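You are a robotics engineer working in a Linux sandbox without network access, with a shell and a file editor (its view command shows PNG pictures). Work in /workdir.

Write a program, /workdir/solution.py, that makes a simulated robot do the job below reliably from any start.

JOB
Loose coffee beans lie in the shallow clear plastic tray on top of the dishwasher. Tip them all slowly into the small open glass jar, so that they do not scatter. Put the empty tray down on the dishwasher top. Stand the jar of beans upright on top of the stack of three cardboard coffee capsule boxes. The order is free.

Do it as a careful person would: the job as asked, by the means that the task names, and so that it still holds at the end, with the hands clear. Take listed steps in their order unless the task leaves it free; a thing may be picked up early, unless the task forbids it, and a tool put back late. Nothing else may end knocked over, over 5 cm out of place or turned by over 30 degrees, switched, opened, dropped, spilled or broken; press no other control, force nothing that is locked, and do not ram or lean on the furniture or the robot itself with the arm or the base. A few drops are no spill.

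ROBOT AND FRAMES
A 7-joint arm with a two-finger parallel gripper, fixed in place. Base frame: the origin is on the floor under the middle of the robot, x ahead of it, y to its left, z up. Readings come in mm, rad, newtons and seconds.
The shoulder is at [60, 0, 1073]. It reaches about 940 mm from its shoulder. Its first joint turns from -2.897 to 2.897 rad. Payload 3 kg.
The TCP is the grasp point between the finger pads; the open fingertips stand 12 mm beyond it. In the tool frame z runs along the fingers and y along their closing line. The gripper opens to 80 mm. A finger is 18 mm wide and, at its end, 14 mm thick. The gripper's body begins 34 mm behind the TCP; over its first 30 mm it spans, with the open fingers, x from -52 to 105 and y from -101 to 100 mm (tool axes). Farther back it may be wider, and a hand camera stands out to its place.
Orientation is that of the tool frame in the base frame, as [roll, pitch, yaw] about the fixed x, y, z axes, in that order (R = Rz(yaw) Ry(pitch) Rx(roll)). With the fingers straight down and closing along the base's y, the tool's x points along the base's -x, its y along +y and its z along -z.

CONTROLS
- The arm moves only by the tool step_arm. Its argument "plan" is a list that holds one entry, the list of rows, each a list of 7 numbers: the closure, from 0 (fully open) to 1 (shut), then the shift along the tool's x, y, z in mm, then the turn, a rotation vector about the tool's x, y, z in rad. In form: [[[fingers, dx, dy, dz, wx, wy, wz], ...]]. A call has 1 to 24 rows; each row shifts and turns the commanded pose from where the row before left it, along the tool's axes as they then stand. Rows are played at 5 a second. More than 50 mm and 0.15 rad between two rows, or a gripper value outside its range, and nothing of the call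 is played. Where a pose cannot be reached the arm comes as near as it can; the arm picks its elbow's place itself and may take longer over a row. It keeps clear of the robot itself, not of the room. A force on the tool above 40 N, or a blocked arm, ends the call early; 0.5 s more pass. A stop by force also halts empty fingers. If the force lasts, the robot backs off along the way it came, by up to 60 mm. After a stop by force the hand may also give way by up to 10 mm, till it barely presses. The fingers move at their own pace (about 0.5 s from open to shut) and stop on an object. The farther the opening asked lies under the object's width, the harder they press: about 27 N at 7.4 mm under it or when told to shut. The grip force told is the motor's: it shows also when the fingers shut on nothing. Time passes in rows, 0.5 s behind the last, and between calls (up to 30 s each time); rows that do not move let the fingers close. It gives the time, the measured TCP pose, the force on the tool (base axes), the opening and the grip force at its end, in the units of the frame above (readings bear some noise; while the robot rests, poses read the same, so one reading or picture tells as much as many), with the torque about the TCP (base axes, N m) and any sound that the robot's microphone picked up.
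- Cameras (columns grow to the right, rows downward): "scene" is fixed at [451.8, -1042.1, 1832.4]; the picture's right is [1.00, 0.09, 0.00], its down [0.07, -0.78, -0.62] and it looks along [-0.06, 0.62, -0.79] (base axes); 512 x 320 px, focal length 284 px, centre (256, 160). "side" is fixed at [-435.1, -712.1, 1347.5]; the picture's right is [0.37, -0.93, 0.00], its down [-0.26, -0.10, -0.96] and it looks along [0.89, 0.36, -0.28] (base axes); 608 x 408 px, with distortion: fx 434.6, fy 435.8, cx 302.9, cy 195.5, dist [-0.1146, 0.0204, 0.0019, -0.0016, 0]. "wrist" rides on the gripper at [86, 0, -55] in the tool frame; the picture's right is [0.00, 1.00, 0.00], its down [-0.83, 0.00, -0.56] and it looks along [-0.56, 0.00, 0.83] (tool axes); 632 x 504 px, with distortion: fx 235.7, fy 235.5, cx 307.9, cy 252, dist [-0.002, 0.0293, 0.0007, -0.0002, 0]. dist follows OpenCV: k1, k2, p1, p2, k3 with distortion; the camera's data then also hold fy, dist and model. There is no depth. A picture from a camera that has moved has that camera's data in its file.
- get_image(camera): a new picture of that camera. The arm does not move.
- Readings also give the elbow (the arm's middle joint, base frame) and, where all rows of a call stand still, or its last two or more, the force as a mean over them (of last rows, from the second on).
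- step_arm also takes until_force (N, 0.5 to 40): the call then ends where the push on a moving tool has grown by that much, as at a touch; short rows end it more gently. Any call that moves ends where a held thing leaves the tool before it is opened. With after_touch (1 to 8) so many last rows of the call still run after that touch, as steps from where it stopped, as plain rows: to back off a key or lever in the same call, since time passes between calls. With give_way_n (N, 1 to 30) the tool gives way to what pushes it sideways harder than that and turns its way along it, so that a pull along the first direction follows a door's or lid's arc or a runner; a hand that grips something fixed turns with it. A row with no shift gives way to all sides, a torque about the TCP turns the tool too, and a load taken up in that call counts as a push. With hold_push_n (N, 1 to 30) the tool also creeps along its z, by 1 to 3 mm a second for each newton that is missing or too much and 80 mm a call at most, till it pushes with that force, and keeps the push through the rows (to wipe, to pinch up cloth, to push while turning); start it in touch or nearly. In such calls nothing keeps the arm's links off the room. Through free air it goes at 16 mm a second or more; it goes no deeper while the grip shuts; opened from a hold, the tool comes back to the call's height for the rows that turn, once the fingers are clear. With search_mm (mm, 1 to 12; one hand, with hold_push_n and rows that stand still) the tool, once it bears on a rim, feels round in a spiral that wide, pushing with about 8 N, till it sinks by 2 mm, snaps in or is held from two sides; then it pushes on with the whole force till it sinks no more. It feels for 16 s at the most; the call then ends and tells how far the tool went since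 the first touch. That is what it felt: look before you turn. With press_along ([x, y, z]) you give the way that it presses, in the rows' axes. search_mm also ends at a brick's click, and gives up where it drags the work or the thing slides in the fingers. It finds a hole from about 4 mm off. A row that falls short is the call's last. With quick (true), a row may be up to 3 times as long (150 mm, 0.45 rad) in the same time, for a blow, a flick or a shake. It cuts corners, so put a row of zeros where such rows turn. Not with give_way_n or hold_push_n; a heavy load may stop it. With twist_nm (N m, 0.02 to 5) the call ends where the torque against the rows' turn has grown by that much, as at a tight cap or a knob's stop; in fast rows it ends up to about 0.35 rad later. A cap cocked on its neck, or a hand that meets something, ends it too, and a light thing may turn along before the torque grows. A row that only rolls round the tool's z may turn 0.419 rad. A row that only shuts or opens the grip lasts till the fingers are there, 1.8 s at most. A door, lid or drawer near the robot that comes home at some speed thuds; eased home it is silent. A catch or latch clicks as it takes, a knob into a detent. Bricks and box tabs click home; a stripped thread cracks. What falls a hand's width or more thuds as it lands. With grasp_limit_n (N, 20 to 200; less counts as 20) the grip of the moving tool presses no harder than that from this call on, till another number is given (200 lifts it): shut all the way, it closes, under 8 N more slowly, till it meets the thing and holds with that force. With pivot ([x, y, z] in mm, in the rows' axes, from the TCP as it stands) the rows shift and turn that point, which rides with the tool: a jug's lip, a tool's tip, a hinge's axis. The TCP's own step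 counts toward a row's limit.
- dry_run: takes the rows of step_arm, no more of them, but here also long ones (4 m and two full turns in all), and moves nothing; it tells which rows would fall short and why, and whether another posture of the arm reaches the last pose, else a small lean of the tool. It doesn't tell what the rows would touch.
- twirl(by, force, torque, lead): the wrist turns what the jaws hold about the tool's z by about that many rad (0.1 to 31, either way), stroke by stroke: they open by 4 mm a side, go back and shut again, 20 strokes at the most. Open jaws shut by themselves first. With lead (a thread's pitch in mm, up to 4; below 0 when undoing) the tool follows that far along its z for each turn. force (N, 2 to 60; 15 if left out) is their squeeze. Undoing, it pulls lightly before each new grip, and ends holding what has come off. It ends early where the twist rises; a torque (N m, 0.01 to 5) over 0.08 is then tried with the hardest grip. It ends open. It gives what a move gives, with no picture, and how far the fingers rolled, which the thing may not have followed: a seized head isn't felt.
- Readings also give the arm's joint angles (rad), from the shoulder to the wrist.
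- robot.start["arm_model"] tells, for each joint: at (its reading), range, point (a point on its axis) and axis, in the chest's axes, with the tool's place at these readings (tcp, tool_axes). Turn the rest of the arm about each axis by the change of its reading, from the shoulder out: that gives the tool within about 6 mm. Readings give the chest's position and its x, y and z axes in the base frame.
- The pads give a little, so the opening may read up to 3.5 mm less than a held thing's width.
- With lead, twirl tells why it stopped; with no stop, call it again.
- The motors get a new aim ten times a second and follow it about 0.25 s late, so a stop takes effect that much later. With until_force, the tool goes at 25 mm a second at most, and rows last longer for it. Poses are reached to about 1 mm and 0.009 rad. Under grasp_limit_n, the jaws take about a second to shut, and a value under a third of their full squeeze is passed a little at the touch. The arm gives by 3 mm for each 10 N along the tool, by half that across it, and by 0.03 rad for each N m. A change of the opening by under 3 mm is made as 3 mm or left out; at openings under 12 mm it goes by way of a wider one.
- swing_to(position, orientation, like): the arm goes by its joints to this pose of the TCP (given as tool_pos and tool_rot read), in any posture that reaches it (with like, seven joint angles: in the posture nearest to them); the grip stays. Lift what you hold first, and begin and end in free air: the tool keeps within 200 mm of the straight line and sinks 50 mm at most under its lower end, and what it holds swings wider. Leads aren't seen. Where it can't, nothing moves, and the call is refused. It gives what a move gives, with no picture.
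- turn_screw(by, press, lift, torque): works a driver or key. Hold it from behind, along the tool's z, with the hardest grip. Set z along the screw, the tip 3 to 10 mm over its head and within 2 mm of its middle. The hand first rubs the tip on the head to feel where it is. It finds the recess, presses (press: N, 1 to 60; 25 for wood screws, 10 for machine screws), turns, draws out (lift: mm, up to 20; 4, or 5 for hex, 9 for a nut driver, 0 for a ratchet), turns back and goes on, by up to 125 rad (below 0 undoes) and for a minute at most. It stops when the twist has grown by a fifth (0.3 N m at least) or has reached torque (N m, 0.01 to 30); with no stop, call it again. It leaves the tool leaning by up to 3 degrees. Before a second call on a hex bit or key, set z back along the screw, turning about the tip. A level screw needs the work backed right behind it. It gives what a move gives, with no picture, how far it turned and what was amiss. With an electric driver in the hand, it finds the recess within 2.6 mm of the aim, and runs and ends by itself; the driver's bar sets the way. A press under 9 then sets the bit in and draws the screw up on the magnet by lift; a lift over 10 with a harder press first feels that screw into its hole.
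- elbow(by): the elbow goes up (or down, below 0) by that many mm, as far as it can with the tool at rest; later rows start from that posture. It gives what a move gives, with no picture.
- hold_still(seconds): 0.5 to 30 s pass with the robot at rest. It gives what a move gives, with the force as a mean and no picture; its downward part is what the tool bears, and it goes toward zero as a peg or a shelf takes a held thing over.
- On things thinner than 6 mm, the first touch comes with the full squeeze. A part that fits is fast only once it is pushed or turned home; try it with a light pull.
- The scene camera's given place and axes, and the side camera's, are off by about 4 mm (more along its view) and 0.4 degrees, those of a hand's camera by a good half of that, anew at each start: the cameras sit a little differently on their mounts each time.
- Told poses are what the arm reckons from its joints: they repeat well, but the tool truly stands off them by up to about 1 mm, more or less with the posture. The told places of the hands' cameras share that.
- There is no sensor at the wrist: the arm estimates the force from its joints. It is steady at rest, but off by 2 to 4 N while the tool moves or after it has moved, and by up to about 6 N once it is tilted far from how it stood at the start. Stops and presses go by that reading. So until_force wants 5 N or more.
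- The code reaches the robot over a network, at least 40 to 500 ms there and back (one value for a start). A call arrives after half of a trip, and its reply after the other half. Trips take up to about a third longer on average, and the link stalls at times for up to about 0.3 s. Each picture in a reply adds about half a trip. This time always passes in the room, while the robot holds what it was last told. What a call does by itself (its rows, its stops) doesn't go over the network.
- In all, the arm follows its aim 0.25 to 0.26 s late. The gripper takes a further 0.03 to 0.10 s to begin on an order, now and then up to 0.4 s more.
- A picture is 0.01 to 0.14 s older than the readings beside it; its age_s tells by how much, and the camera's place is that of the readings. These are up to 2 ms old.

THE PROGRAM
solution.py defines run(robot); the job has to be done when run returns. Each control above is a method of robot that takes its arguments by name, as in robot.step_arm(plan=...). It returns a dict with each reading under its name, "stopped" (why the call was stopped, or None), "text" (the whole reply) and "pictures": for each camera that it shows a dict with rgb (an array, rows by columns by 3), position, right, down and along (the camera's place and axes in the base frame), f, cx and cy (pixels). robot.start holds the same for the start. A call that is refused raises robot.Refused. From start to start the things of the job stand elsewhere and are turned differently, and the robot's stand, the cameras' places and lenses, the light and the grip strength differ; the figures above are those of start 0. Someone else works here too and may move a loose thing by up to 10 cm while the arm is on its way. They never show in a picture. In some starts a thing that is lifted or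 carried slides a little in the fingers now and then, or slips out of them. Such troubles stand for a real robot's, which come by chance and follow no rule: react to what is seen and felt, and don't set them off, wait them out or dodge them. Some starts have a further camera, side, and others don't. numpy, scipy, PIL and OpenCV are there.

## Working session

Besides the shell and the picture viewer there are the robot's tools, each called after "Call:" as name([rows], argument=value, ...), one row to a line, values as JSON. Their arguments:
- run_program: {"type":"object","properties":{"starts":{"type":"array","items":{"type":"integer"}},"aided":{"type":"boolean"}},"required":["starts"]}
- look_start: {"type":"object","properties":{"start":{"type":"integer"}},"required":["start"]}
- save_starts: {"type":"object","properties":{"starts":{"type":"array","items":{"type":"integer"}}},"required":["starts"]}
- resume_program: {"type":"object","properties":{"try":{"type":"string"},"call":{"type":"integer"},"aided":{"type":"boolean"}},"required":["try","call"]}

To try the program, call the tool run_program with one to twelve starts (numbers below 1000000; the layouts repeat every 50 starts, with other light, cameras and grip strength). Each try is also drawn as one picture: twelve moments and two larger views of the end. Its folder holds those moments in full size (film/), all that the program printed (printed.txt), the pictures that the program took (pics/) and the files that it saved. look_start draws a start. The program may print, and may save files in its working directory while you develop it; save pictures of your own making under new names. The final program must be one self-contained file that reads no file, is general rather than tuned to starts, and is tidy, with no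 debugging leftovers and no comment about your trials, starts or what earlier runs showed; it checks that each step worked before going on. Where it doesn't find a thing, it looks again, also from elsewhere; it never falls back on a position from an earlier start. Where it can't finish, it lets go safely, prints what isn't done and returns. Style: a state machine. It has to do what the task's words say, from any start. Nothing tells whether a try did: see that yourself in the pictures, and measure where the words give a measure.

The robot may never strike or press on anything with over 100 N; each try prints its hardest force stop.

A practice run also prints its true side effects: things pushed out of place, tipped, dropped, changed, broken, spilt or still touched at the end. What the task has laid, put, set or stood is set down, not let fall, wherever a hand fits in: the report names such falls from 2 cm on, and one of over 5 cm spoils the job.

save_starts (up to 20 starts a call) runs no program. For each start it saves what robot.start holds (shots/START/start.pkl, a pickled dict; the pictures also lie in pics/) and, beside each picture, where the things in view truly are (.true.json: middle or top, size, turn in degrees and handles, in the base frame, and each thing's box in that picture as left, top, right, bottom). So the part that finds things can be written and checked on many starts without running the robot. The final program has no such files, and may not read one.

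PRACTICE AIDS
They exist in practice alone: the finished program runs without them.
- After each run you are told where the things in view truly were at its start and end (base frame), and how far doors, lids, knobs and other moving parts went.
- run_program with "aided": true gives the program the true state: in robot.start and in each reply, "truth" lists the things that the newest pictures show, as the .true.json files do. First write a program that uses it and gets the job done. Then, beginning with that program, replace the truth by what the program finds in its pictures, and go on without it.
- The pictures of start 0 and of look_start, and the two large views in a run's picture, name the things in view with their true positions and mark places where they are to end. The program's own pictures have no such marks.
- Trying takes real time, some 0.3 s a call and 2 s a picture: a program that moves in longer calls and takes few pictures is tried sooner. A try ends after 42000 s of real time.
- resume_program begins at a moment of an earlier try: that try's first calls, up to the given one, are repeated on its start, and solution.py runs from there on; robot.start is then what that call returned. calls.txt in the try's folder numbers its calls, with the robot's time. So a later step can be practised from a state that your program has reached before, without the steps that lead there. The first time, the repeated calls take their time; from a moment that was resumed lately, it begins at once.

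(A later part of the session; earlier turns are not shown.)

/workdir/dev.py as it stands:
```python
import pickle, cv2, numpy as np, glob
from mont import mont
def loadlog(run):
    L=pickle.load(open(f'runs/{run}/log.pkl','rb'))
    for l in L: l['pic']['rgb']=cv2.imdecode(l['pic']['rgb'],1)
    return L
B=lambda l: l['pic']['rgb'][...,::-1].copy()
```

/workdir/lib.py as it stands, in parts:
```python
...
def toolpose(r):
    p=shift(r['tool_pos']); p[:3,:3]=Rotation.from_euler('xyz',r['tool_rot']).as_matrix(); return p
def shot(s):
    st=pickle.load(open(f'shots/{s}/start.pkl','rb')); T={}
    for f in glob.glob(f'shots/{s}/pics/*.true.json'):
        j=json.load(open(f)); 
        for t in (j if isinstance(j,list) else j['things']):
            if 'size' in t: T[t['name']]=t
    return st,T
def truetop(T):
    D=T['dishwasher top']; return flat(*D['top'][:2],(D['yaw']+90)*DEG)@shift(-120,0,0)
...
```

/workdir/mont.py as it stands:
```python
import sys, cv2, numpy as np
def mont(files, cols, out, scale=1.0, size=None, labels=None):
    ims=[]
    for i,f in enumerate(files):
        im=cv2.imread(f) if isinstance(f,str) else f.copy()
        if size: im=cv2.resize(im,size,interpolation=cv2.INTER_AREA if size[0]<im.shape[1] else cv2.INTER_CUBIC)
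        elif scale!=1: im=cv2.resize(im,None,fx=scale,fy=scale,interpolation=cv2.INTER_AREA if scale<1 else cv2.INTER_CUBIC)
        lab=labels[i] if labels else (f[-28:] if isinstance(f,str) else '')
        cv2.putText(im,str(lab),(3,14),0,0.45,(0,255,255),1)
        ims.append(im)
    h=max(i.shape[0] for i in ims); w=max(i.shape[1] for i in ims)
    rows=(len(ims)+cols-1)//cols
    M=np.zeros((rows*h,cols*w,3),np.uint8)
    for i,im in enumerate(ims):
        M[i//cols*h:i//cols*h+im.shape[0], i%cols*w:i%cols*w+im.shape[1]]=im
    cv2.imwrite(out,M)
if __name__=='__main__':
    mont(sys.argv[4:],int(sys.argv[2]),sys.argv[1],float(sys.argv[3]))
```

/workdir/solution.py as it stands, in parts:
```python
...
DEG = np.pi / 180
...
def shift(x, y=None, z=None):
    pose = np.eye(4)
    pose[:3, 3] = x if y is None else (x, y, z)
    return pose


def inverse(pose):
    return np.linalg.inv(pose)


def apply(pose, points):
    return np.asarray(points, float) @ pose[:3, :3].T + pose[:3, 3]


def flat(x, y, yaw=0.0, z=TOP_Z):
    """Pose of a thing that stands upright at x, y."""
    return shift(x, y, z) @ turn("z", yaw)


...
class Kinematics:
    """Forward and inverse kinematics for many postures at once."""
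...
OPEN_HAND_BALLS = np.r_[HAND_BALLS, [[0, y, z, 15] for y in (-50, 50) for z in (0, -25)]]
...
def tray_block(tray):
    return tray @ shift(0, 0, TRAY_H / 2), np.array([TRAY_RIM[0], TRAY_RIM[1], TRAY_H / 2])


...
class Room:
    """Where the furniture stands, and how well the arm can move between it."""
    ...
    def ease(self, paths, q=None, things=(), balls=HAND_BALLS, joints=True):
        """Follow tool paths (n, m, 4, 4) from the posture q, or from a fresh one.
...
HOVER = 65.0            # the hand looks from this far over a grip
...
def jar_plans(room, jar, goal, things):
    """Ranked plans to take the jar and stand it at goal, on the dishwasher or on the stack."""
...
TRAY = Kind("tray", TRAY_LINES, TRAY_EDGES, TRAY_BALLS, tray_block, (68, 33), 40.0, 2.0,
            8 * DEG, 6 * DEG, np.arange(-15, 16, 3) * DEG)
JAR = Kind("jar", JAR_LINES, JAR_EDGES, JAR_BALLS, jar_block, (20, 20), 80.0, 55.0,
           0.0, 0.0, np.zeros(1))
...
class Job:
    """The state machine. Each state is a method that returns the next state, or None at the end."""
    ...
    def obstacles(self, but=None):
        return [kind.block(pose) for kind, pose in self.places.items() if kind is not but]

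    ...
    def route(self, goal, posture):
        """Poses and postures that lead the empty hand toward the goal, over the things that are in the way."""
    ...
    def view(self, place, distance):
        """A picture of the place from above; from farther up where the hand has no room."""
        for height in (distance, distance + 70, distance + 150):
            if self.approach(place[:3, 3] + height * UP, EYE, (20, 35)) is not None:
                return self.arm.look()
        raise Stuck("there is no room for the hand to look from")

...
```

Call:
run_program(starts=[241,242,243,244,245,246,247,248,249,251], aided=false)

```text
start 241: the program ran to its end; ended at 289 s after 136 calls; force stops 0; side effects: none; picture: runs/029_start241/film.png
truly, at the start (base frame, mm): food box middle [340.0, -658.0, 880.0], turned -162.0 degrees; yoghurt jar middle [326.0, -529.0, 885.0], turned -158.0 degrees; dishwasher top top [385.0, -540.0, 850.0], turned -90.0 degrees; sealed box of medium roast capsules middle [788.0, -317.0, 1072.0], turned -90.0 degrees
truly, at the end (base frame, mm): food box middle [396.0, -359.0, 880.0], turned 61.0 degrees; yoghurt jar middle [326.0, -529.0, 885.0], turned -158.0 degrees; dishwasher top top [385.0, -540.0, 850.0], turned -90.0 degrees; sealed box of medium roast capsules middle [788.0, -317.0, 1072.0], turned -90.0 degrees; capsule lid middle [600.0, -542.0, 1099.0], turned to -0.0 degrees (shut 0.0, open 85.0); kettle switch middle [552.0, -657.0, 888.0], turned to 0.0 degrees (shut 0.0, open 14.0); dishwasher start button middle [262.0, -368.0, 792.0], slid to -0.0 (shut 0.0, open 3.0); coffee machine middle [669.0, -551.0, 973.0], turned -97.0 degrees; dishwasher programme dial middle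 [256.0, -318.0, 790.0], turned to 0.0 degrees (shut 0.0, open 120.0); glass kettle middle [601.0, -711.0, 973.0], turned 132.0 degrees; kettle lid middle [622.0, -736.0, 1074.0], turned to -0.0 degrees (shut 0.0, open 82.0); coffee machine espresso button middle [711.0, -556.0, 1098.0], slid to -0.0 (shut 0.0, open 3.0); coffee machine power button middle [715.0, -526.0, 1098.0], slid to -0.0 (shut 0.0, open 3.0); coffee machine lungo button middle [707.0, -587.0, 1098.0], slid to -0.0 (shut 0.0, open 3.0); dishwasher power button middle [262.0, -268.0, 792.0], slid to -0.0 (shut 0.0, open 3.0); kettle base middle [625.0, -738.0, 861.0], turned 132.0 degrees
truly, parts that move: capsule lid turns from 0 (shut) to 85 (open) degrees: -0 at the start, -0 to -0 on the way, -0 at the end; coffee machine power button slides from 0 (shut) to 3 (open) mm: -0 at the start, -0 to -0 on the way, -0 at the end; coffee machine espresso button slides from 0 (shut) to 3 (open) mm: -0 at the start, -0 to -0 on the way, -0 at the end; coffee machine lungo button slides from 0 (shut) to 3 (open) mm: -0 at the start, -0 to -0 on the way, -0 at the end; kettle lid turns from 0 (shut) to 82 (open) degrees: -0 at the start, -0 to -0 on the way, -0 at the end; kettle switch turns from 0 (shut) to 14 (open) degrees: 0 at the start, 0 to 0 on the way, 0 at the end; dishwasher start button slides from 0 (shut) to 3 (open) mm: -0 at the start, -0 to -0 on the way, -0 at the end; dishwasher programme dial turns from 0 (shut) to 120 (open) degrees: 0 at the start, 0 to 0 on the way, 0 at the end
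stack_jar: there is no clear way for the hand
stack_jar: there is no clear way for the hand
stack_jar: there is no clear way for the hand
stack_jar: there is no clear way for the hand
stack_jar: there is no clear way for the hand
stack_jar: there is no clear way for the hand
stack_jar: there is no clear way for the hand
stack_jar: there is no clear way for the hand
stack_jar: there is no clear way for the hand
stack_jar: there is no clear way for the hand
stack_jar: there is no clear way for the hand
stack_jar: there is no clear way for the hand
stack_jar: there is no clear way for the hand
stack_jar: there is no clear way for the hand
not done: the jar is not on the stack

start 242: the program ran to its end; ended at 220 s after 128 calls; force stops 0; side effects: none; picture: runs/029_start242/film.png
truly, at the start (base frame, mm): food box middle [331.0, -583.0, 880.0], turned 173.0 degrees; yoghurt jar middle [323.0, -457.0, 885.0], turned -29.0 degrees; dishwasher top top [385.0, -490.0, 850.0], turned -90.0 degrees; sealed box of medium roast capsules middle [788.0, -267.0, 1072.0], turned -90.0 degrees
truly, at the end (base frame, mm): food box middle [369.0, -593.0, 880.0], turned -91.0 degrees; yoghurt jar middle [770.0, -267.0, 1152.0], turned -29.0 degrees; dishwasher top top [385.0, -490.0, 850.0], turned -90.0 degrees; sealed box of medium roast capsules middle [789.0, -267.0, 1072.0], turned -90.0 degrees; kettle switch middle [552.0, -607.0, 888.0], turned to 0.0 degrees (shut 0.0, open 14.0); capsule lid middle [600.0, -492.0, 1099.0], turned to -0.0 degrees (shut 0.0, open 85.0); kettle lid middle [623.0, -686.0, 1074.0], turned to -0.0 degrees (shut 0.0, open 82.0); glass kettle middle [601.0, -661.0, 973.0], turned 132.0 degrees; coffee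 machine middle [669.0, -501.0, 973.0], turned -97.0 degrees; kettle base middle [625.0, -688.0, 861.0], turned 132.0 degrees; dishwasher start button middle [263.0, -318.0, 792.0], slid to -0.0 (shut 0.0, open 3.0); dishwasher programme dial middle [256.0, -268.0, 790.0], turned to 0.0 degrees (shut 0.0, open 120.0); water tank lid middle [784.0, -515.0, 1093.0], turned -90.0 degrees; coffee machine water tank middle [784.0, -515.0, 977.0], turned -90.0 degrees; dishwasher power button middle [263.0, -218.0, 792.0], slid to -0.0 (shut 0.0, open 3.0)
truly, parts that move: capsule lid turns from 0 (shut) to 85 (open) degrees: -0 at the start, -0 to -0 on the way, -0 at the end; coffee machine power button slides from 0 (shut) to 3 (open) mm: -0 at the start, -0 to -0 on the way, -0 at the end; kettle lid turns from 0 (shut) to 82 (open) degrees: -0 at the start, -0 to -0 on the way, -0 at the end; kettle switch turns from 0 (shut) to 14 (open) degrees: 0 at the start, 0 to 0 on the way, 0 at the end; coffee machine espresso button slides from 0 (shut) to 3 (open) mm: -0 at the start, -0 to -0 on the way, -0 at the end; coffee machine lungo button slides from 0 (shut) to 3 (open) mm: -0 at the start, -0 to -0 on the way, -0 at the end; dishwasher start button slides from 0 (shut) to 3 (open) mm: -0 at the start, -0 to -0 on the way, -0 at the end; dishwasher programme dial turns from 0 (shut) to 120 (open) degrees: 0 at the start, 0 to 0 on the way, 0 at the end

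start 243: the program ran to its end; ended at 288 s after 174 calls; force stops 0; side effects: none; picture: runs/029_start243/film.png
truly, at the start (base frame, mm): food box middle [334.0, -742.0, 880.0], turned 70.0 degrees; yoghurt jar middle [471.0, -325.0, 885.0], turned -43.0 degrees; dishwasher top top [385.0, -540.0, 850.0], turned -90.0 degrees; sealed box of medium roast capsules middle [788.0, -317.0, 1072.0], turned -90.0 degrees; tap spout middle [752.0, 225.0, 1122.0], turned to 0.0 degrees (shut 0.0, open 60.0)
truly, at the end (base frame, mm): food box middle [396.0, -712.0, 880.0], turned 121.0 degrees; yoghurt jar middle [771.0, -316.0, 1152.0], turned -43.0 degrees; dishwasher top top [385.0, -540.0, 850.0], turned -90.0 degrees; sealed box of medium roast capsules middle [788.0, -317.0, 1072.0], turned -90.0 degrees; kettle switch middle [552.0, -657.0, 888.0], turned to 0.0 degrees (shut 0.0, open 14.0); capsule lid middle [600.0, -542.0, 1099.0], turned to -0.0 degrees (shut 0.0, open 85.0); kettle lid middle [622.0, -736.0, 1074.0], turned to -0.0 degrees (shut 0.0, open 82.0); glass kettle middle [601.0, -711.0, 973.0], turned 132.0 degrees; coffee machine middle [669.0, -551.0, 973.0], turned -97.0 degrees; kettle base middle [625.0, -738.0, 861.0], turned 132.0 degrees; coffee machine lungo button middle [707.0, -587.0, 1098.0], slid to -0.0 (shut 0.0, open 3.0); coffee machine espresso button middle [711.0, -556.0, 1098.0], slid to -0.0 (shut 0.0, open 3.0); coffee machine power button middle [715.0, -526.0, 1098.0], slid to -0.0 (shut 0.0, open 3.0); dishwasher programme dial middle [256.0, -318.0, 790.0], turned to 0.0 degrees (shut 0.0, open 120.0); water tank lid middle [784.0, -566.0, 1093.0], turned -90.0 degrees; coffee machine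 water tank middle [784.0, -566.0, 977.0], turned -90.0 degrees
truly, parts that move: tap spout turns from 0 (shut) to 60 (open) degrees: 0 at the start, 0 to 0 on the way, 0 at the end; capsule lid turns from 0 (shut) to 85 (open) degrees: -0 at the start, -0 to -0 on the way, -0 at the end; coffee machine espresso button slides from 0 (shut) to 3 (open) mm: -0 at the start, -0 to -0 on the way, -0 at the end; coffee machine lungo button slides from 0 (shut) to 3 (open) mm: -0 at the start, -0 to -0 on the way, -0 at the end; coffee machine power button slides from 0 (shut) to 3 (open) mm: -0 at the start, -0 to -0 on the way, -0 at the end; kettle lid turns from 0 (shut) to 82 (open) degrees: -0 at the start, -0 to -0 on the way, -0 at the end; kettle switch turns from 0 (shut) to 14 (open) degrees: 0 at the start, 0 to 0 on the way, 0 at the end; dishwasher programme dial turns from 0 (shut) to 120 (open) degrees: 0 at the start, 0 to 0 on the way, 0 at the end

start 244: the program ran to its end; ended at 211 s after 119 calls; force stops 0; side effects: none; picture: runs/029_start244/film.png
truly, at the start (base frame, mm): food box middle [286.0, -674.0, 880.0], turned 169.0 degrees; yoghurt jar middle [267.0, -306.0, 885.0], turned -134.0 degrees; dishwasher top top [335.0, -490.0, 850.0], turned -90.0 degrees; sealed box of medium roast capsules middle [738.0, -267.0, 1072.0], turned -90.0 degrees; capsule lid middle [550.0, -492.0, 1099.0], turned to -0.0 degrees (shut 0.0, open 85.0); coffee machine power button middle [665.0, -476.0, 1098.0], slid to -0.0 (shut 0.0, open 3.0); coffee machine espresso button middle [661.0, -506.0, 1098.0], slid to -0.0 (shut 0.0, open 3.0); coffee machine lungo button middle [657.0, -537.0, 1098.0], slid to -0.0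 (shut 0.0, open 3.0); water tank lid middle [734.0, -516.0, 1093.0], turned -90.0 degrees
truly, at the end (base frame, mm): food box middle [347.0, -523.0, 880.0], turned 60.0 degrees; yoghurt jar middle [718.0, -269.0, 1152.0], turned -133.0 degrees; dishwasher top top [335.0, -490.0, 850.0], turned -90.0 degrees; sealed box of medium roast capsules middle [738.0, -267.0, 1072.0], turned -90.0 degrees; kettle switch middle [502.0, -607.0, 888.0], turned to 0.0 degrees (shut 0.0, open 14.0); capsule lid middle [550.0, -492.0, 1099.0], turned to -0.0 degrees (shut 0.0, open 85.0); kettle lid middle [572.0, -686.0, 1074.0], turned to -0.0 degrees (shut 0.0, open 82.0); glass kettle middle [551.0, -661.0, 973.0], turned 132.0 degrees; coffee machine middle [619.0, -501.0, 973.0], turned -97.0 degrees; kettle base middle [575.0, -688.0, 861.0], turned 132.0 degrees; dishwasher programme dial middle [206.0, -268.0, 790.0], turned to 0.0 degrees (shut 0.0, open 120.0); water tank lid middle [734.0, -516.0, 1093.0], turned -90.0 degrees; coffee machine water tank middle [734.0, -516.0, 977.0], turned -90.0 degrees
truly, parts that move: capsule lid turns from 0 (shut) to 85 (open) degrees: -0 at the start, -0 to -0 on the way, -0 at the end; coffee machine power button slides from 0 (shut) to 3 (open) mm: -0 at the start, -0 to -0 on the way, -0 at the end; coffee machine espresso button slides from 0 (shut) to 3 (open) mm: -0 at the start, -0 to -0 on the way, -0 at the end; coffee machine lungo button slides from 0 (shut) to 3 (open) mm: -0 at the start, -0 to -0 on the way, -0 at the end; kettle lid turns from 0 (shut) to 82 (open) degrees: -0 at the start, -0 to -0 on the way, -0 at the end; kettle switch turns from 0 (shut) to 14 (open) degrees: 0 at the start, 0 to 0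 on the way, 0 at the end; dishwasher programme dial turns from 0 (shut) to 120 (open) degrees: 0 at the start, 0 to 0 on the way, 0 at the end; dishwasher door turns from 0 (shut) to 88 (open) degrees: 0 at the start, 0 to 0 on the way, 0 at the end

start 245: the program ran to its end; ended at 226 s after 119 calls; force stops 0; side effects: none; picture: runs/029_start245/film.png
truly, at the start (base frame, mm): food box middle [664.0, 290.0, 880.0], turned -49.0 degrees; yoghurt jar middle [403.0, 357.0, 885.0], turned 29.0 degrees; dishwasher top top [490.0, 335.0, 850.0], turned 0.0 degrees; sealed box of medium roast capsules middle [267.0, 738.0, 1072.0], turned 0.0 degrees; capsule lid middle [492.0, 550.0, 1099.0], turned to -0.0 degrees (shut 0.0, open 85.0)
truly, at the end (base frame, mm): food box middle [593.0, 319.0, 880.0], turned 60.0 degrees; yoghurt jar middle [266.0, 719.0, 1152.0], turned 29.0 degrees; dishwasher top top [490.0, 335.0, 850.0], turned 0.0 degrees; sealed box of medium roast capsules middle [267.0, 738.0, 1072.0], turned 0.0 degrees; kettle switch middle [607.0, 502.0, 888.0], turned to 0.0 degrees (shut 0.0, open 14.0); capsule lid middle [492.0, 550.0, 1099.0], turned to -0.0 degrees (shut 0.0, open 85.0); kettle lid middle [686.0, 573.0, 1074.0], turned to -0.0 degrees (shut 0.0, open 82.0); glass kettle middle [661.0, 551.0, 973.0], turned -138.0 degrees; coffee machine middle [501.0, 619.0, 973.0], turned -7.0 degrees; kettle base middle [688.0, 575.0, 861.0], turned -138.0 degrees; dishwasher programme dial middle [268.0, 206.0, 790.0], turned to 0.0 degrees (shut 0.0, open 120.0); water tank lid middle [515.0, 734.0, 1093.0], turned 0.0 degrees; coffee machine water tank middle [515.0, 734.0, 977.0], turned 0.0 degrees
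truly, parts that move: capsule lid turns from 0 (shut) to 85 (open) degrees: -0 at the start, -0 to -0 on the way, -0 at the end; kettle lid turns from 0 (shut) to 82 (open) degrees: -0 at the start, -0 to -0 on the way, -0 at the end; coffee machine lungo button slides from 0 (shut) to 3 (open) mm: -0 at the start, -0 to -0 on the way, -0 at the end; coffee machine espresso button slides from 0 (shut) to 3 (open) mm: -0 at the start, -0 to -0 on the way, -0 at the end; coffee machine power button slides from 0 (shut) to 3 (open) mm: -0 at the start, -0 to -0 on the way, -0 at the end; kettle switch turns from 0 (shut) to 14 (open) degrees: 0 at the start, 0 to 0 on the way, 0 at the end; dishwasher programme dial turns from 0 (shut) to 120 (open) degrees: 0 at the start, 0 to 0 on the way, 0 at the end; dishwasher door turns from 0 (shut) to 88 (open) degrees: 0 at the start, 0 to 0 on the way, 0 at the end

start 246: the program ran to its end; ended at 186 s after 119 calls; force stops 0; side effects: none; picture: runs/029_start246/film.png
truly, at the start (base frame, mm): food box middle [273.0, -545.0, 880.0], turned -121.0 degrees; yoghurt jar middle [287.0, -362.0, 885.0], turned 91.0 degrees; dishwasher top top [335.0, -490.0, 850.0], turned -90.0 degrees; sealed box of medium roast capsules middle [738.0, -267.0, 1072.0], turned -90.0 degrees; capsule lid middle [550.0, -492.0, 1099.0], turned to -0.0 degrees (shut 0.0, open 85.0); coffee machine power button middle [665.0, -475.0, 1098.0], slid to -0.0 (shut 0.0, open 3.0); coffee machine espresso button middle [661.0, -506.0, 1098.0], slid to -0.0 (shut 0.0, open 3.0); coffee machine lungo button middle [657.0, -537.0, 1098.0], slid to -0.0 (shut 0.0, open 3.0)
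truly, at the end (base frame, mm): food box middle [346.0, -592.0, 880.0], turned -121.0 degrees; yoghurt jar middle [722.0, -268.0, 1152.0], turned 91.0 degrees; dishwasher top top [335.0, -490.0, 850.0], turned -90.0 degrees; sealed box of medium roast capsules middle [739.0, -267.0, 1072.0], turned -90.0 degrees; kettle switch middle [502.0, -607.0, 888.0], turned to 0.0 degrees (shut 0.0, open 14.0); capsule lid middle [550.0, -492.0, 1099.0], turned to -0.0 degrees (shut 0.0, open 85.0); kettle lid middle [573.0, -686.0, 1074.0], turned to -0.0 degrees (shut 0.0, open 82.0); glass kettle middle [551.0, -661.0, 973.0], turned 132.0 degrees; coffee machine middle [619.0, -501.0, 973.0], turned -97.0 degrees; kettle base middle [575.0, -688.0, 861.0], turned 132.0 degrees; coffee machine lungo button middle [657.0, -537.0, 1098.0], slid to -0.0 (shut 0.0, open 3.0); coffee machine espresso button middle [661.0, -506.0, 1098.0], slid to -0.0 (shut 0.0, open 3.0); coffee machine power button middle [665.0, -475.0, 1098.0], slid to -0.0 (shut 0.0, open 3.0); dishwasher start button middle [213.0, -318.0, 792.0], slid to -0.0 (shut 0.0, open 3.0); dishwasher programme dial middle [206.0, -268.0, 790.0], turned to 0.0 degrees (shut 0.0, open 120.0); water tank lid middle [734.0, -515.0, 1093.0], turned -90.0 degrees
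truly, parts that move: capsule lid turns from 0 (shut) to 85 (open) degrees: -0 at the start, -0 to -0 on the way, -0 at the end; coffee machine power button slides from 0 (shut) to 3 (open) mm: -0 at the start, -0 to -0 on the way, -0 at the end; coffee machine espresso button slides from 0 (shut) to 3 (open) mm: -0 at the start, -0 to -0 on the way, -0 at the end; coffee machine lungo button slides from 0 (shut) to 3 (open) mm: -0 at the start, -0 to -0 on the way, -0 at the end; kettle lid turns from 0 (shut) to 82 (open) degrees: -0 at the start, -0 to -0 on the way, -0 at the end; kettle switch turns from 0 (shut) to 14 (open) degrees: 0 at the start, 0 to 0 on the way, 0 at the end; dishwasher start button slides from 0 (shut) to 3 (open) mm: -0 at the start, -0 to -0 on the way, -0 at the end; dishwasher programme dial turns from 0 (shut) to 120 (open) degrees: 0 at the start, 0 to 0 on the way, 0 at the end

start 247: the program ran to its end; ended at 290 s after 149 calls; force stops 0; side effects: none; picture: runs/029_start247/film.png
truly, at the start (base frame, mm): food box middle [374.0, -755.0, 880.0], turned -59.0 degrees; yoghurt jar middle [407.0, -560.0, 885.0], turned 81.0 degrees; dishwasher top top [385.0, -540.0, 850.0], turned -90.0 degrees; sealed box of medium roast capsules middle [788.0, -317.0, 1072.0], turned -90.0 degrees
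truly, at the end (base frame, mm): food box middle [394.0, -712.0, 880.0], turned -59.0 degrees; yoghurt jar middle [770.0, -319.0, 1152.0], turned 112.0 degrees; dishwasher top top [385.0, -540.0, 850.0], turned -90.0 degrees; sealed box of medium roast capsules middle [789.0, -318.0, 1072.0], turned -90.0 degrees; kettle switch middle [552.0, -657.0, 888.0], turned to 0.0 degrees (shut 0.0, open 14.0); capsule lid middle [600.0, -542.0, 1099.0], turned to -0.0 degrees (shut 0.0, open 85.0); kettle lid middle [622.0, -736.0, 1074.0], turned to -0.0 degrees (shut 0.0, open 82.0); glass kettle middle [601.0, -711.0, 973.0], turned 132.0 degrees; coffee machine middle [669.0, -551.0, 973.0], turned -97.0 degrees; kettle base middle [625.0, -738.0, 861.0], turned 132.0 degrees; dishwasher programme dial middle [256.0, -318.0, 790.0], turned to 0.0 degrees (shut 0.0, open 120.0); water tank lid middle [784.0, -566.0, 1093.0], turned -90.0 degrees; coffee machine water tank middle [784.0, -566.0, 977.0], turned -90.0 degrees
truly, parts that move: capsule lid turns from 0 (shut) to 85 (open) degrees: -0 at the start, -0 to -0 on the way, -0 at the end; coffee machine power button slides from 0 (shut) to 3 (open) mm: -0 at the start, -0 to -0 on the way, -0 at the end; coffee machine espresso button slides from 0 (shut) to 3 (open) mm: -0 at the start, -0 to -0 on the way, -0 at the end; coffee machine lungo button slides from 0 (shut) to 3 (open) mm: -0 at the start, -0 to -0 on the way, -0 at the end; kettle lid turns from 0 (shut) to 82 (open) degrees: -0 at the start, -0 to -0 on the way, -0 at the end; kettle switch turns from 0 (shut) to 14 (open) degrees: 0 at the start, 0 to 0 on the way, 0 at the end; dishwasher programme dial turns from 0 (shut) to 120 (open) degrees: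 0 at the start, 0 to 0 on the way, 0 at the end; dishwasher door turns from 0 (shut) to 88 (open) degrees: 0 at the start, 0 to 0 on the way, 0 at the end
move_jar: the jar is no longer where it was

start 248: the program ran to its end; ended at 201 s after 115 calls; force stops 0; side effects: none; picture: runs/029_start248/film.png
truly, at the start (base frame, mm): food box middle [325.0, -594.0, 880.0], turned -77.0 degrees; yoghurt jar middle [403.0, -441.0, 885.0], turned 7.0 degrees; dishwasher top top [385.0, -540.0, 850.0], turned -90.0 degrees; sealed box of medium roast capsules middle [788.0, -317.0, 1072.0], turned -90.0 degrees
truly, at the end (base frame, mm): food box middle [371.0, -710.0, 880.0], turned 121.0 degrees; yoghurt jar middle [769.0, -317.0, 1152.0], turned 7.0 degrees; dishwasher top top [385.0, -540.0, 850.0], turned -90.0 degrees; sealed box of medium roast capsules middle [788.0, -317.0, 1072.0], turned -90.0 degrees; kettle switch middle [552.0, -657.0, 888.0], turned to 0.0 degrees (shut 0.0, open 14.0); capsule lid middle [600.0, -542.0, 1099.0], turned to -0.0 degrees (shut 0.0, open 85.0); kettle lid middle [623.0, -736.0, 1074.0], turned to -0.0 degrees (shut 0.0, open 82.0); glass kettle middle [601.0, -711.0, 973.0], turned 132.0 degrees; coffee machine middle [669.0, -551.0, 973.0], turned -97.0 degrees; kettle base middle [625.0, -738.0, 861.0], turned 132.0 degrees; coffee machine lungo button middle [707.0, -587.0, 1098.0], slid to -0.0 (shut 0.0, open 3.0); coffee machine espresso button middle [711.0, -556.0, 1098.0], slid to -0.0 (shut 0.0, open 3.0); coffee machine power button middle [715.0, -525.0, 1098.0], slid to -0.0 (shut 0.0, open 3.0); dishwasher programme dial middle [256.0, -318.0, 790.0], turned to 0.0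 degrees (shut 0.0, open 120.0); water tank lid middle [784.0, -565.0, 1093.0], turned -90.0 degrees; coffee machine water tank middle [784.0, -565.0, 977.0], turned -90.0 degrees
truly, parts that move: capsule lid turns from 0 (shut) to 85 (open) degrees: -0 at the start, -0 to -0 on the way, -0 at the end; coffee machine power button slides from 0 (shut) to 3 (open) mm: -0 at the start, -0 to -0 on the way, -0 at the end; coffee machine espresso button slides from 0 (shut) to 3 (open) mm: -0 at the start, -0 to -0 on the way, -0 at the end; coffee machine lungo button slides from 0 (shut) to 3 (open) mm: -0 at the start, -0 to -0 on the way, -0 at the end; kettle lid turns from 0 (shut) to 82 (open) degrees: -0 at the start, -0 to -0 on the way, -0 at the end; kettle switch turns from 0 (shut) to 14 (open) degrees: 0 at the start, 0 to 0 on the way, 0 at the end; dishwasher programme dial turns from 0 (shut) to 120 (open) degrees: 0 at the start, 0 to 0 on the way, 0 at the end; dishwasher start button slides from 0 (shut) to 3 (open) mm: -0 at the start, -0 to -0 on the way, -0 at the end

start 249: the program ran to its end; ended at 171 s after 110 calls; force stops 0; side effects: none; picture: runs/029_start249/film.png
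truly, at the start (base frame, mm): food box middle [320.0, -697.0, 880.0], turned 95.0 degrees; yoghurt jar middle [374.0, -429.0, 885.0], turned -48.0 degrees; dishwasher top top [385.0, -540.0, 850.0], turned -90.0 degrees; sealed box of medium roast capsules middle [788.0, -317.0, 1072.0], turned -90.0 degrees
truly, at the end (base frame, mm): food box middle [396.0, -708.0, 880.0], turned 120.0 degrees; yoghurt jar middle [770.0, -319.0, 1152.0], turned -45.0 degrees; dishwasher top top [385.0, -540.0, 850.0], turned -90.0 degrees; sealed box of medium roast capsules middle [789.0, -318.0, 1072.0], turned -90.0 degrees; kettle switch middle [552.0, -657.0, 888.0], turned to 0.0 degrees (shut 0.0, open 14.0); capsule lid middle [600.0, -542.0, 1099.0], turned to -0.0 degrees (shut 0.0, open 85.0); kettle lid middle [623.0, -736.0, 1074.0], turned to -0.0 degrees (shut 0.0, open 82.0); glass kettle middle [601.0, -711.0, 973.0], turned 132.0 degrees; coffee machine middle [669.0, -551.0, 973.0], turned -97.0 degrees; kettle base middle [625.0, -738.0, 861.0], turned 132.0 degrees; coffee machine espresso button middle [711.0, -556.0, 1098.0], slid to -0.0 (shut 0.0, open 3.0); coffee machine power button middle [715.0, -525.0, 1098.0], slid to -0.0 (shut 0.0, open 3.0); dishwasher programme dial middle [256.0, -318.0, 790.0], turned to 0.0 degrees (shut 0.0, open 120.0); water tank lid middle [784.0, -565.0, 1093.0], turned -90.0 degrees; coffee machine water tank middle [784.0, -565.0, 977.0], turned -90.0 degrees
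truly, parts that move: capsule lid turns from 0 (shut) to 85 (open) degrees: -0 at the start, -0 to -0 on the way, -0 at the end; coffee machine power button slides from 0 (shut) to 3 (open) mm: -0 at the start, -0 to -0 on the way, -0 at the end; coffee machine espresso button slides from 0 (shut) to 3 (open) mm: -0 at the start, -0 to -0 on the way, -0 at the end; coffee machine lungo button slides from 0 (shut) to 3 (open) mm: -0 at the start, -0 to -0 on the way, -0 at the end; kettle lid turns from 0 (shut) to 82 (open) degrees: -0 at the start, -0 to -0 on the way, -0 at the end; kettle switch turns from 0 (shut) to 14 (open) degrees: 0 at the start, 0 to 0 on the way, 0 at the end; dishwasher programme dial turns from 0 (shut) to 120 (open) degrees: 0 at the start, 0 to 0 on the way, 0 at the end; dishwasher door turns from 0 (shut) to 88 (open) degrees: 0 at the start, 0 to 0 on the way, 0 at the end

start 251: the program ran to its end; ended at 192 s after 113 calls; force stops 0; side effects: none; picture: runs/029_start251/film.png
truly, at the start (base frame, mm): food box middle [322.0, -738.0, 880.0], turned 63.0 degrees; yoghurt jar middle [412.0, -331.0, 885.0], turned -60.0 degrees; dishwasher top top [335.0, -590.0, 850.0], turned -90.0 degrees; sealed box of medium roast capsules middle [738.0, -367.0, 1072.0], turned -90.0 degrees
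truly, at the end (base frame, mm): food box middle [321.0, -541.0, 880.0], turned 29.0 degrees; yoghurt jar middle [721.0, -368.0, 1152.0], turned -60.0 degrees; dishwasher top top [335.0, -590.0, 850.0], turned -90.0 degrees; sealed box of medium roast capsules middle [738.0, -367.0, 1072.0], turned -90.0 degrees; kettle switch middle [502.0, -707.0, 888.0], turned to 0.0 degrees (shut 0.0, open 14.0); capsule lid middle [550.0, -592.0, 1099.0], turned to -0.0 degrees (shut 0.0, open 85.0); kettle lid middle [572.0, -786.0, 1074.0], turned to -0.0 degrees (shut 0.0, open 82.0); glass kettle middle [551.0, -761.0, 973.0], turned 132.0 degrees; coffee machine middle [619.0, -601.0, 973.0], turned -97.0 degrees; kettle base middle [575.0, -788.0, 861.0], turned 132.0 degrees; dishwasher start button middle [212.0, -418.0, 792.0], slid to -0.0 (shut 0.0, open 3.0); dishwasher programme dial middle [206.0, -368.0, 790.0], turned to 0.0 degrees (shut 0.0, open 120.0); water tank lid middle [734.0, -616.0, 1093.0], turned -90.0 degrees; coffee machine water tank middle [734.0, -616.0, 977.0], turned -90.0 degrees; dishwasher power button middle [212.0, -318.0, 792.0], slid to -0.0 (shut 0.0, open 3.0)
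truly, parts that move: capsule lid turns from 0 (shut) to 85 (open) degrees: -0 at the start, -0 to -0 on the way, -0 at the end; coffee machine espresso button slides from 0 (shut) to 3 (open) mm: -0 at the start, -0 to -0 on the way, -0 at the end; coffee machine power button slides from 0 (shut) to 3 (open) mm: -0 at the start, -0 to -0 on the way, -0 at the end; coffee machine lungo button slides from 0 (shut) to 3 (open) mm: -0 at the start, -0 to -0 on the way, -0 at the end; kettle lid turns from 0 (shut) to 82 (open) degrees: -0 at the start, -0 to -0 on the way, -0 at the end; kettle switch turns from 0 (shut) to 14 (open) degrees: 0 at the start, 0 to 0 on the way, 0 at the end; dishwasher start button slides from 0 (shut) to 3 (open) mm: -0 at the start, -0 to -0 on the way, -0 at the end; dishwasher programme dial turns from 0 (shut) to 120 (open) degrees: 0 at the start, 0 to 0 on the way, 0 at the end
```

```bash
cd /workdir && md5sum solution.py && ls runs/029_start241 | head; tail -8 runs/029_start241/calls.txt | cut -c1-260; ls runs/029_start241/pics | tail -4; cat > t_route.py <<'E'
from lib import *
import sys
class FakeArm:
    pass
def job_at(s,tray,jar):
    st,T=shot(s); j=Job.__new__(Job); j.kin=Kinematics(st); j.room=Room(j.kin,truetop(T)); j.arm=FakeArm()
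    j.arm.joints=np.array(st['joint angles']); j.arm.pose=toolpose(st); j.places={TRAY:tray,JAR:jar}; j.ruled_out=[]
    j.arm.look=lambda:None
    def travel(goal,posture): j.route(goal,posture); j.arm.pose=goal; j.arm.joints=posture
    j.travel=travel; return j
if __name__=='__main__':
    j=job_at(41,flat(396,-359,61*DEG),flat(326,-529))
    print('jar',apply(inverse(j.room.top),j.places[JAR][:3,3]),'tray',apply(inverse(j.room.top),j.places[TRAY][:3,3]))
    j.view(j.places[TRAY],240); j.view(j.places[JAR],240)
    P=jar_plans(j.room,j.places[JAR],j.room.stack@shift(-18,0,0),[tray_block(j.places[TRAY])]); print(len(P))
    for p in P[:6]:
        goal=shift(0,0,HOVER)@p['start']@p['grip']
        m=j.room.ease([[goal]],p['posture'],j.obstacles(),OPEN_HAND_BALLS,joints=False)[0][0]
        try: j.route(goal,p['posture']); ok='ok'
        except Stuck: ok='STUCK'
        print('%.2f %.2f pitch %.0f goal margin %.2f'%(p['margin'],p['worth'],np.arccos(-p['grip'][2,2])/DEG,m),ok,np.round(p['posture'],2),'from',np.round(j.arm.joints,2))
E
python3 t_route.py
```

```text
43cc0894fd2be00b8184bbbcc05e00ac  solution.py
calls.txt
film
film.png
pics
printed.txt
solution.py
129 274.1 s step_arm
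130 274.3 s get_image
131 278.1 s step_arm
132 278.3 s get_image
133 284.1 s step_arm
134 284.3 s get_image
135 288.1 s step_arm
136 288.3 s get_image
166_wrist.json
166_wrist.png
168_wrist.json
168_wrist.png
jar [61. 11.  0.] tray [131. 181.   0.]
45
0.63 -0.30 pitch 18 goal margin 1.08 STUCK [-2.32  0.48  1.19  2.22 -0.5   0.53 -3.44] from [-0.96  0.48 -0.    1.52 -0.22  1.41 -0.64]
0.63 -0.30 pitch 18 goal margin 1.08 STUCK [-2.32  0.48  1.19  2.22 -0.5   0.53 -3.44] from [-0.96  0.48 -0.    1.52 -0.22  1.41 -0.64]
0.63 -0.30 pitch 18 goal margin 1.08 STUCK [-2.32  0.48  1.19  2.22 -0.5   0.53 -3.44] from [-0.96  0.48 -0.    1.52 -0.22  1.41 -0.64]
0.63 -0.30 pitch 18 goal margin 1.08 STUCK [-2.32  0.48  1.19  2.22 -0.5   0.53 -3.44] from [-0.96  0.48 -0.    1.52 -0.22  1.41 -0.64]
0.64 -0.53 pitch 25 goal margin 1.13 STUCK [-2.45  0.63  1.29  2.26 -0.73  0.44 -3.31] from [-0.96  0.48 -0.    1.52 -0.22  1.41 -0.64]
0.64 -0.53 pitch 25 goal margin 1.13 STUCK [-2.45  0.63  1.29  2.26 -0.73  0.44 -3.31] from [-0.96  0.48 -0.    1.52 -0.22  1.41 -0.64]
```

View /workdir/runs/029_start241/film.png

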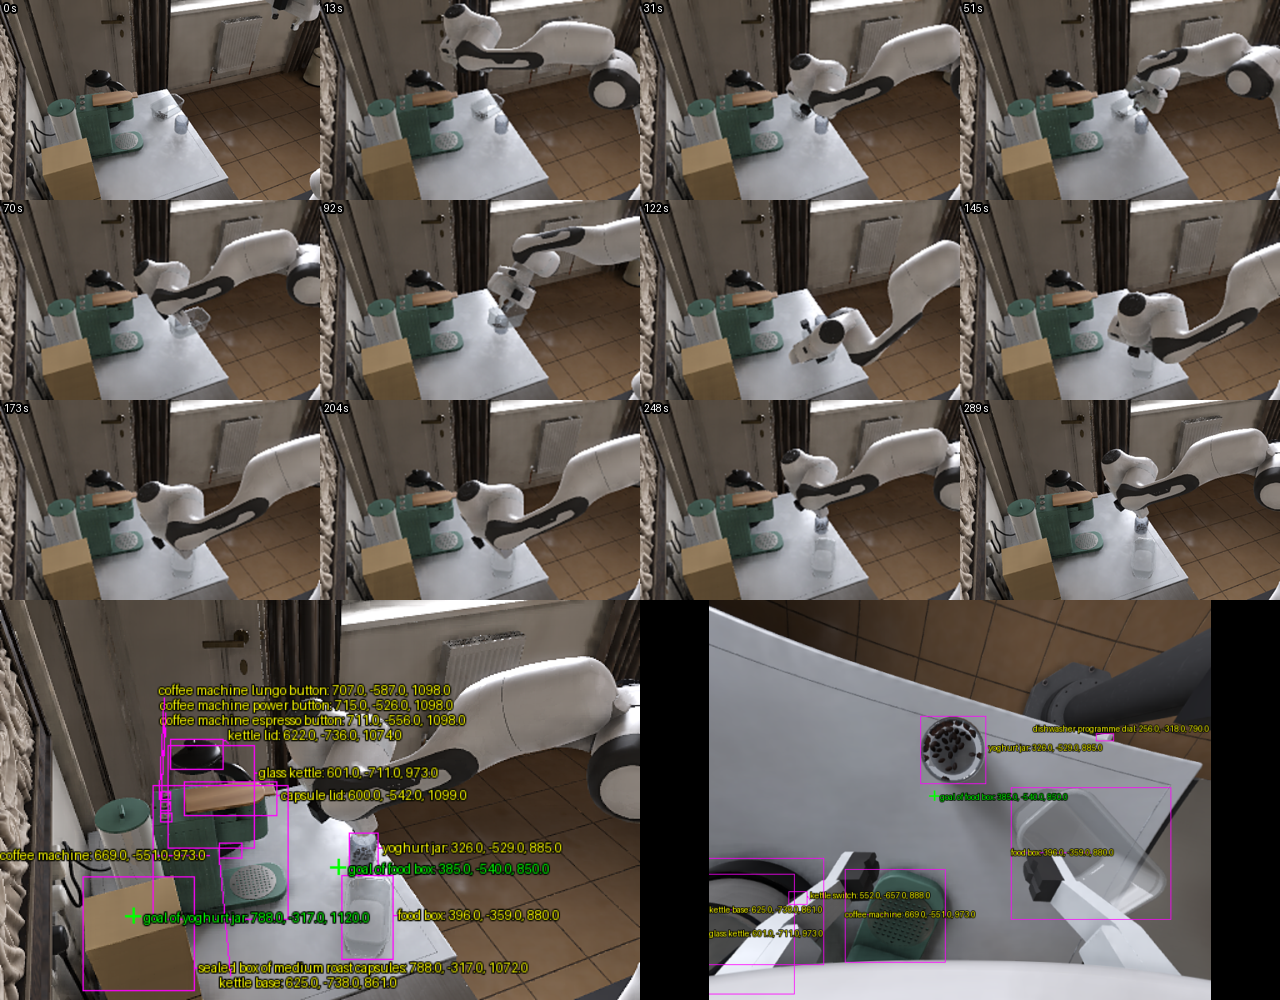

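```bash
cd /workdir && ls && wc -l src/*.py && cat build.sh
```

```text
build.sh
calls.py
dev.py
dev_aided.py
dev_hook.py
dev_spy.py
exp1.py
exp2.py
exp_pad.py
exp_plan.py
exp_plan2.py
exp_plan3.py
exp_plan4.py
joints.py
lib.py
lib0.py
mkresume.py
mont.py
pics
runs
shots
slip.sh
solution.py
src
start0
summ.py
t_beans.py
t_close.py
t_close2.py
t_det.py
t_end.py
t_fall.py
t_flip.py
t_flip2.py
t_grain.py
t_held.py
t_lying.py
t_plan.py
t_prof.py
t_room.py
t_route.py
t_scan.py
t_slides.py
t_stack.py
t_stray.py
t_v.py
t_var.py
topple.sh
topple2.sh
v
vis0.py
  117 src/a_head.py
  182 src/b_kin.py
   82 src/c_arm.py
  209 src/d_plan.py
  423 src/e_see.py
  489 src/f_job.py
 1502 total
#!/bin/bash
# build.sh final | log | help
cd /workdir; cat src/a_head.py src/b_kin.py src/e_see.py src/c_arm.py src/d_plan.py src/f_job.py > solution.py
[ "$1" = log ] && { cat dev_hook.py; echo "HELP=False"; } >> solution.py
[ "$1" = help ] && { cat dev_hook.py; echo "HELP=True"; } >> solution.py
[ -n "$2" ] && echo "$2" >> solution.py
python3 -c "import solution" && wc -l solution.py
```

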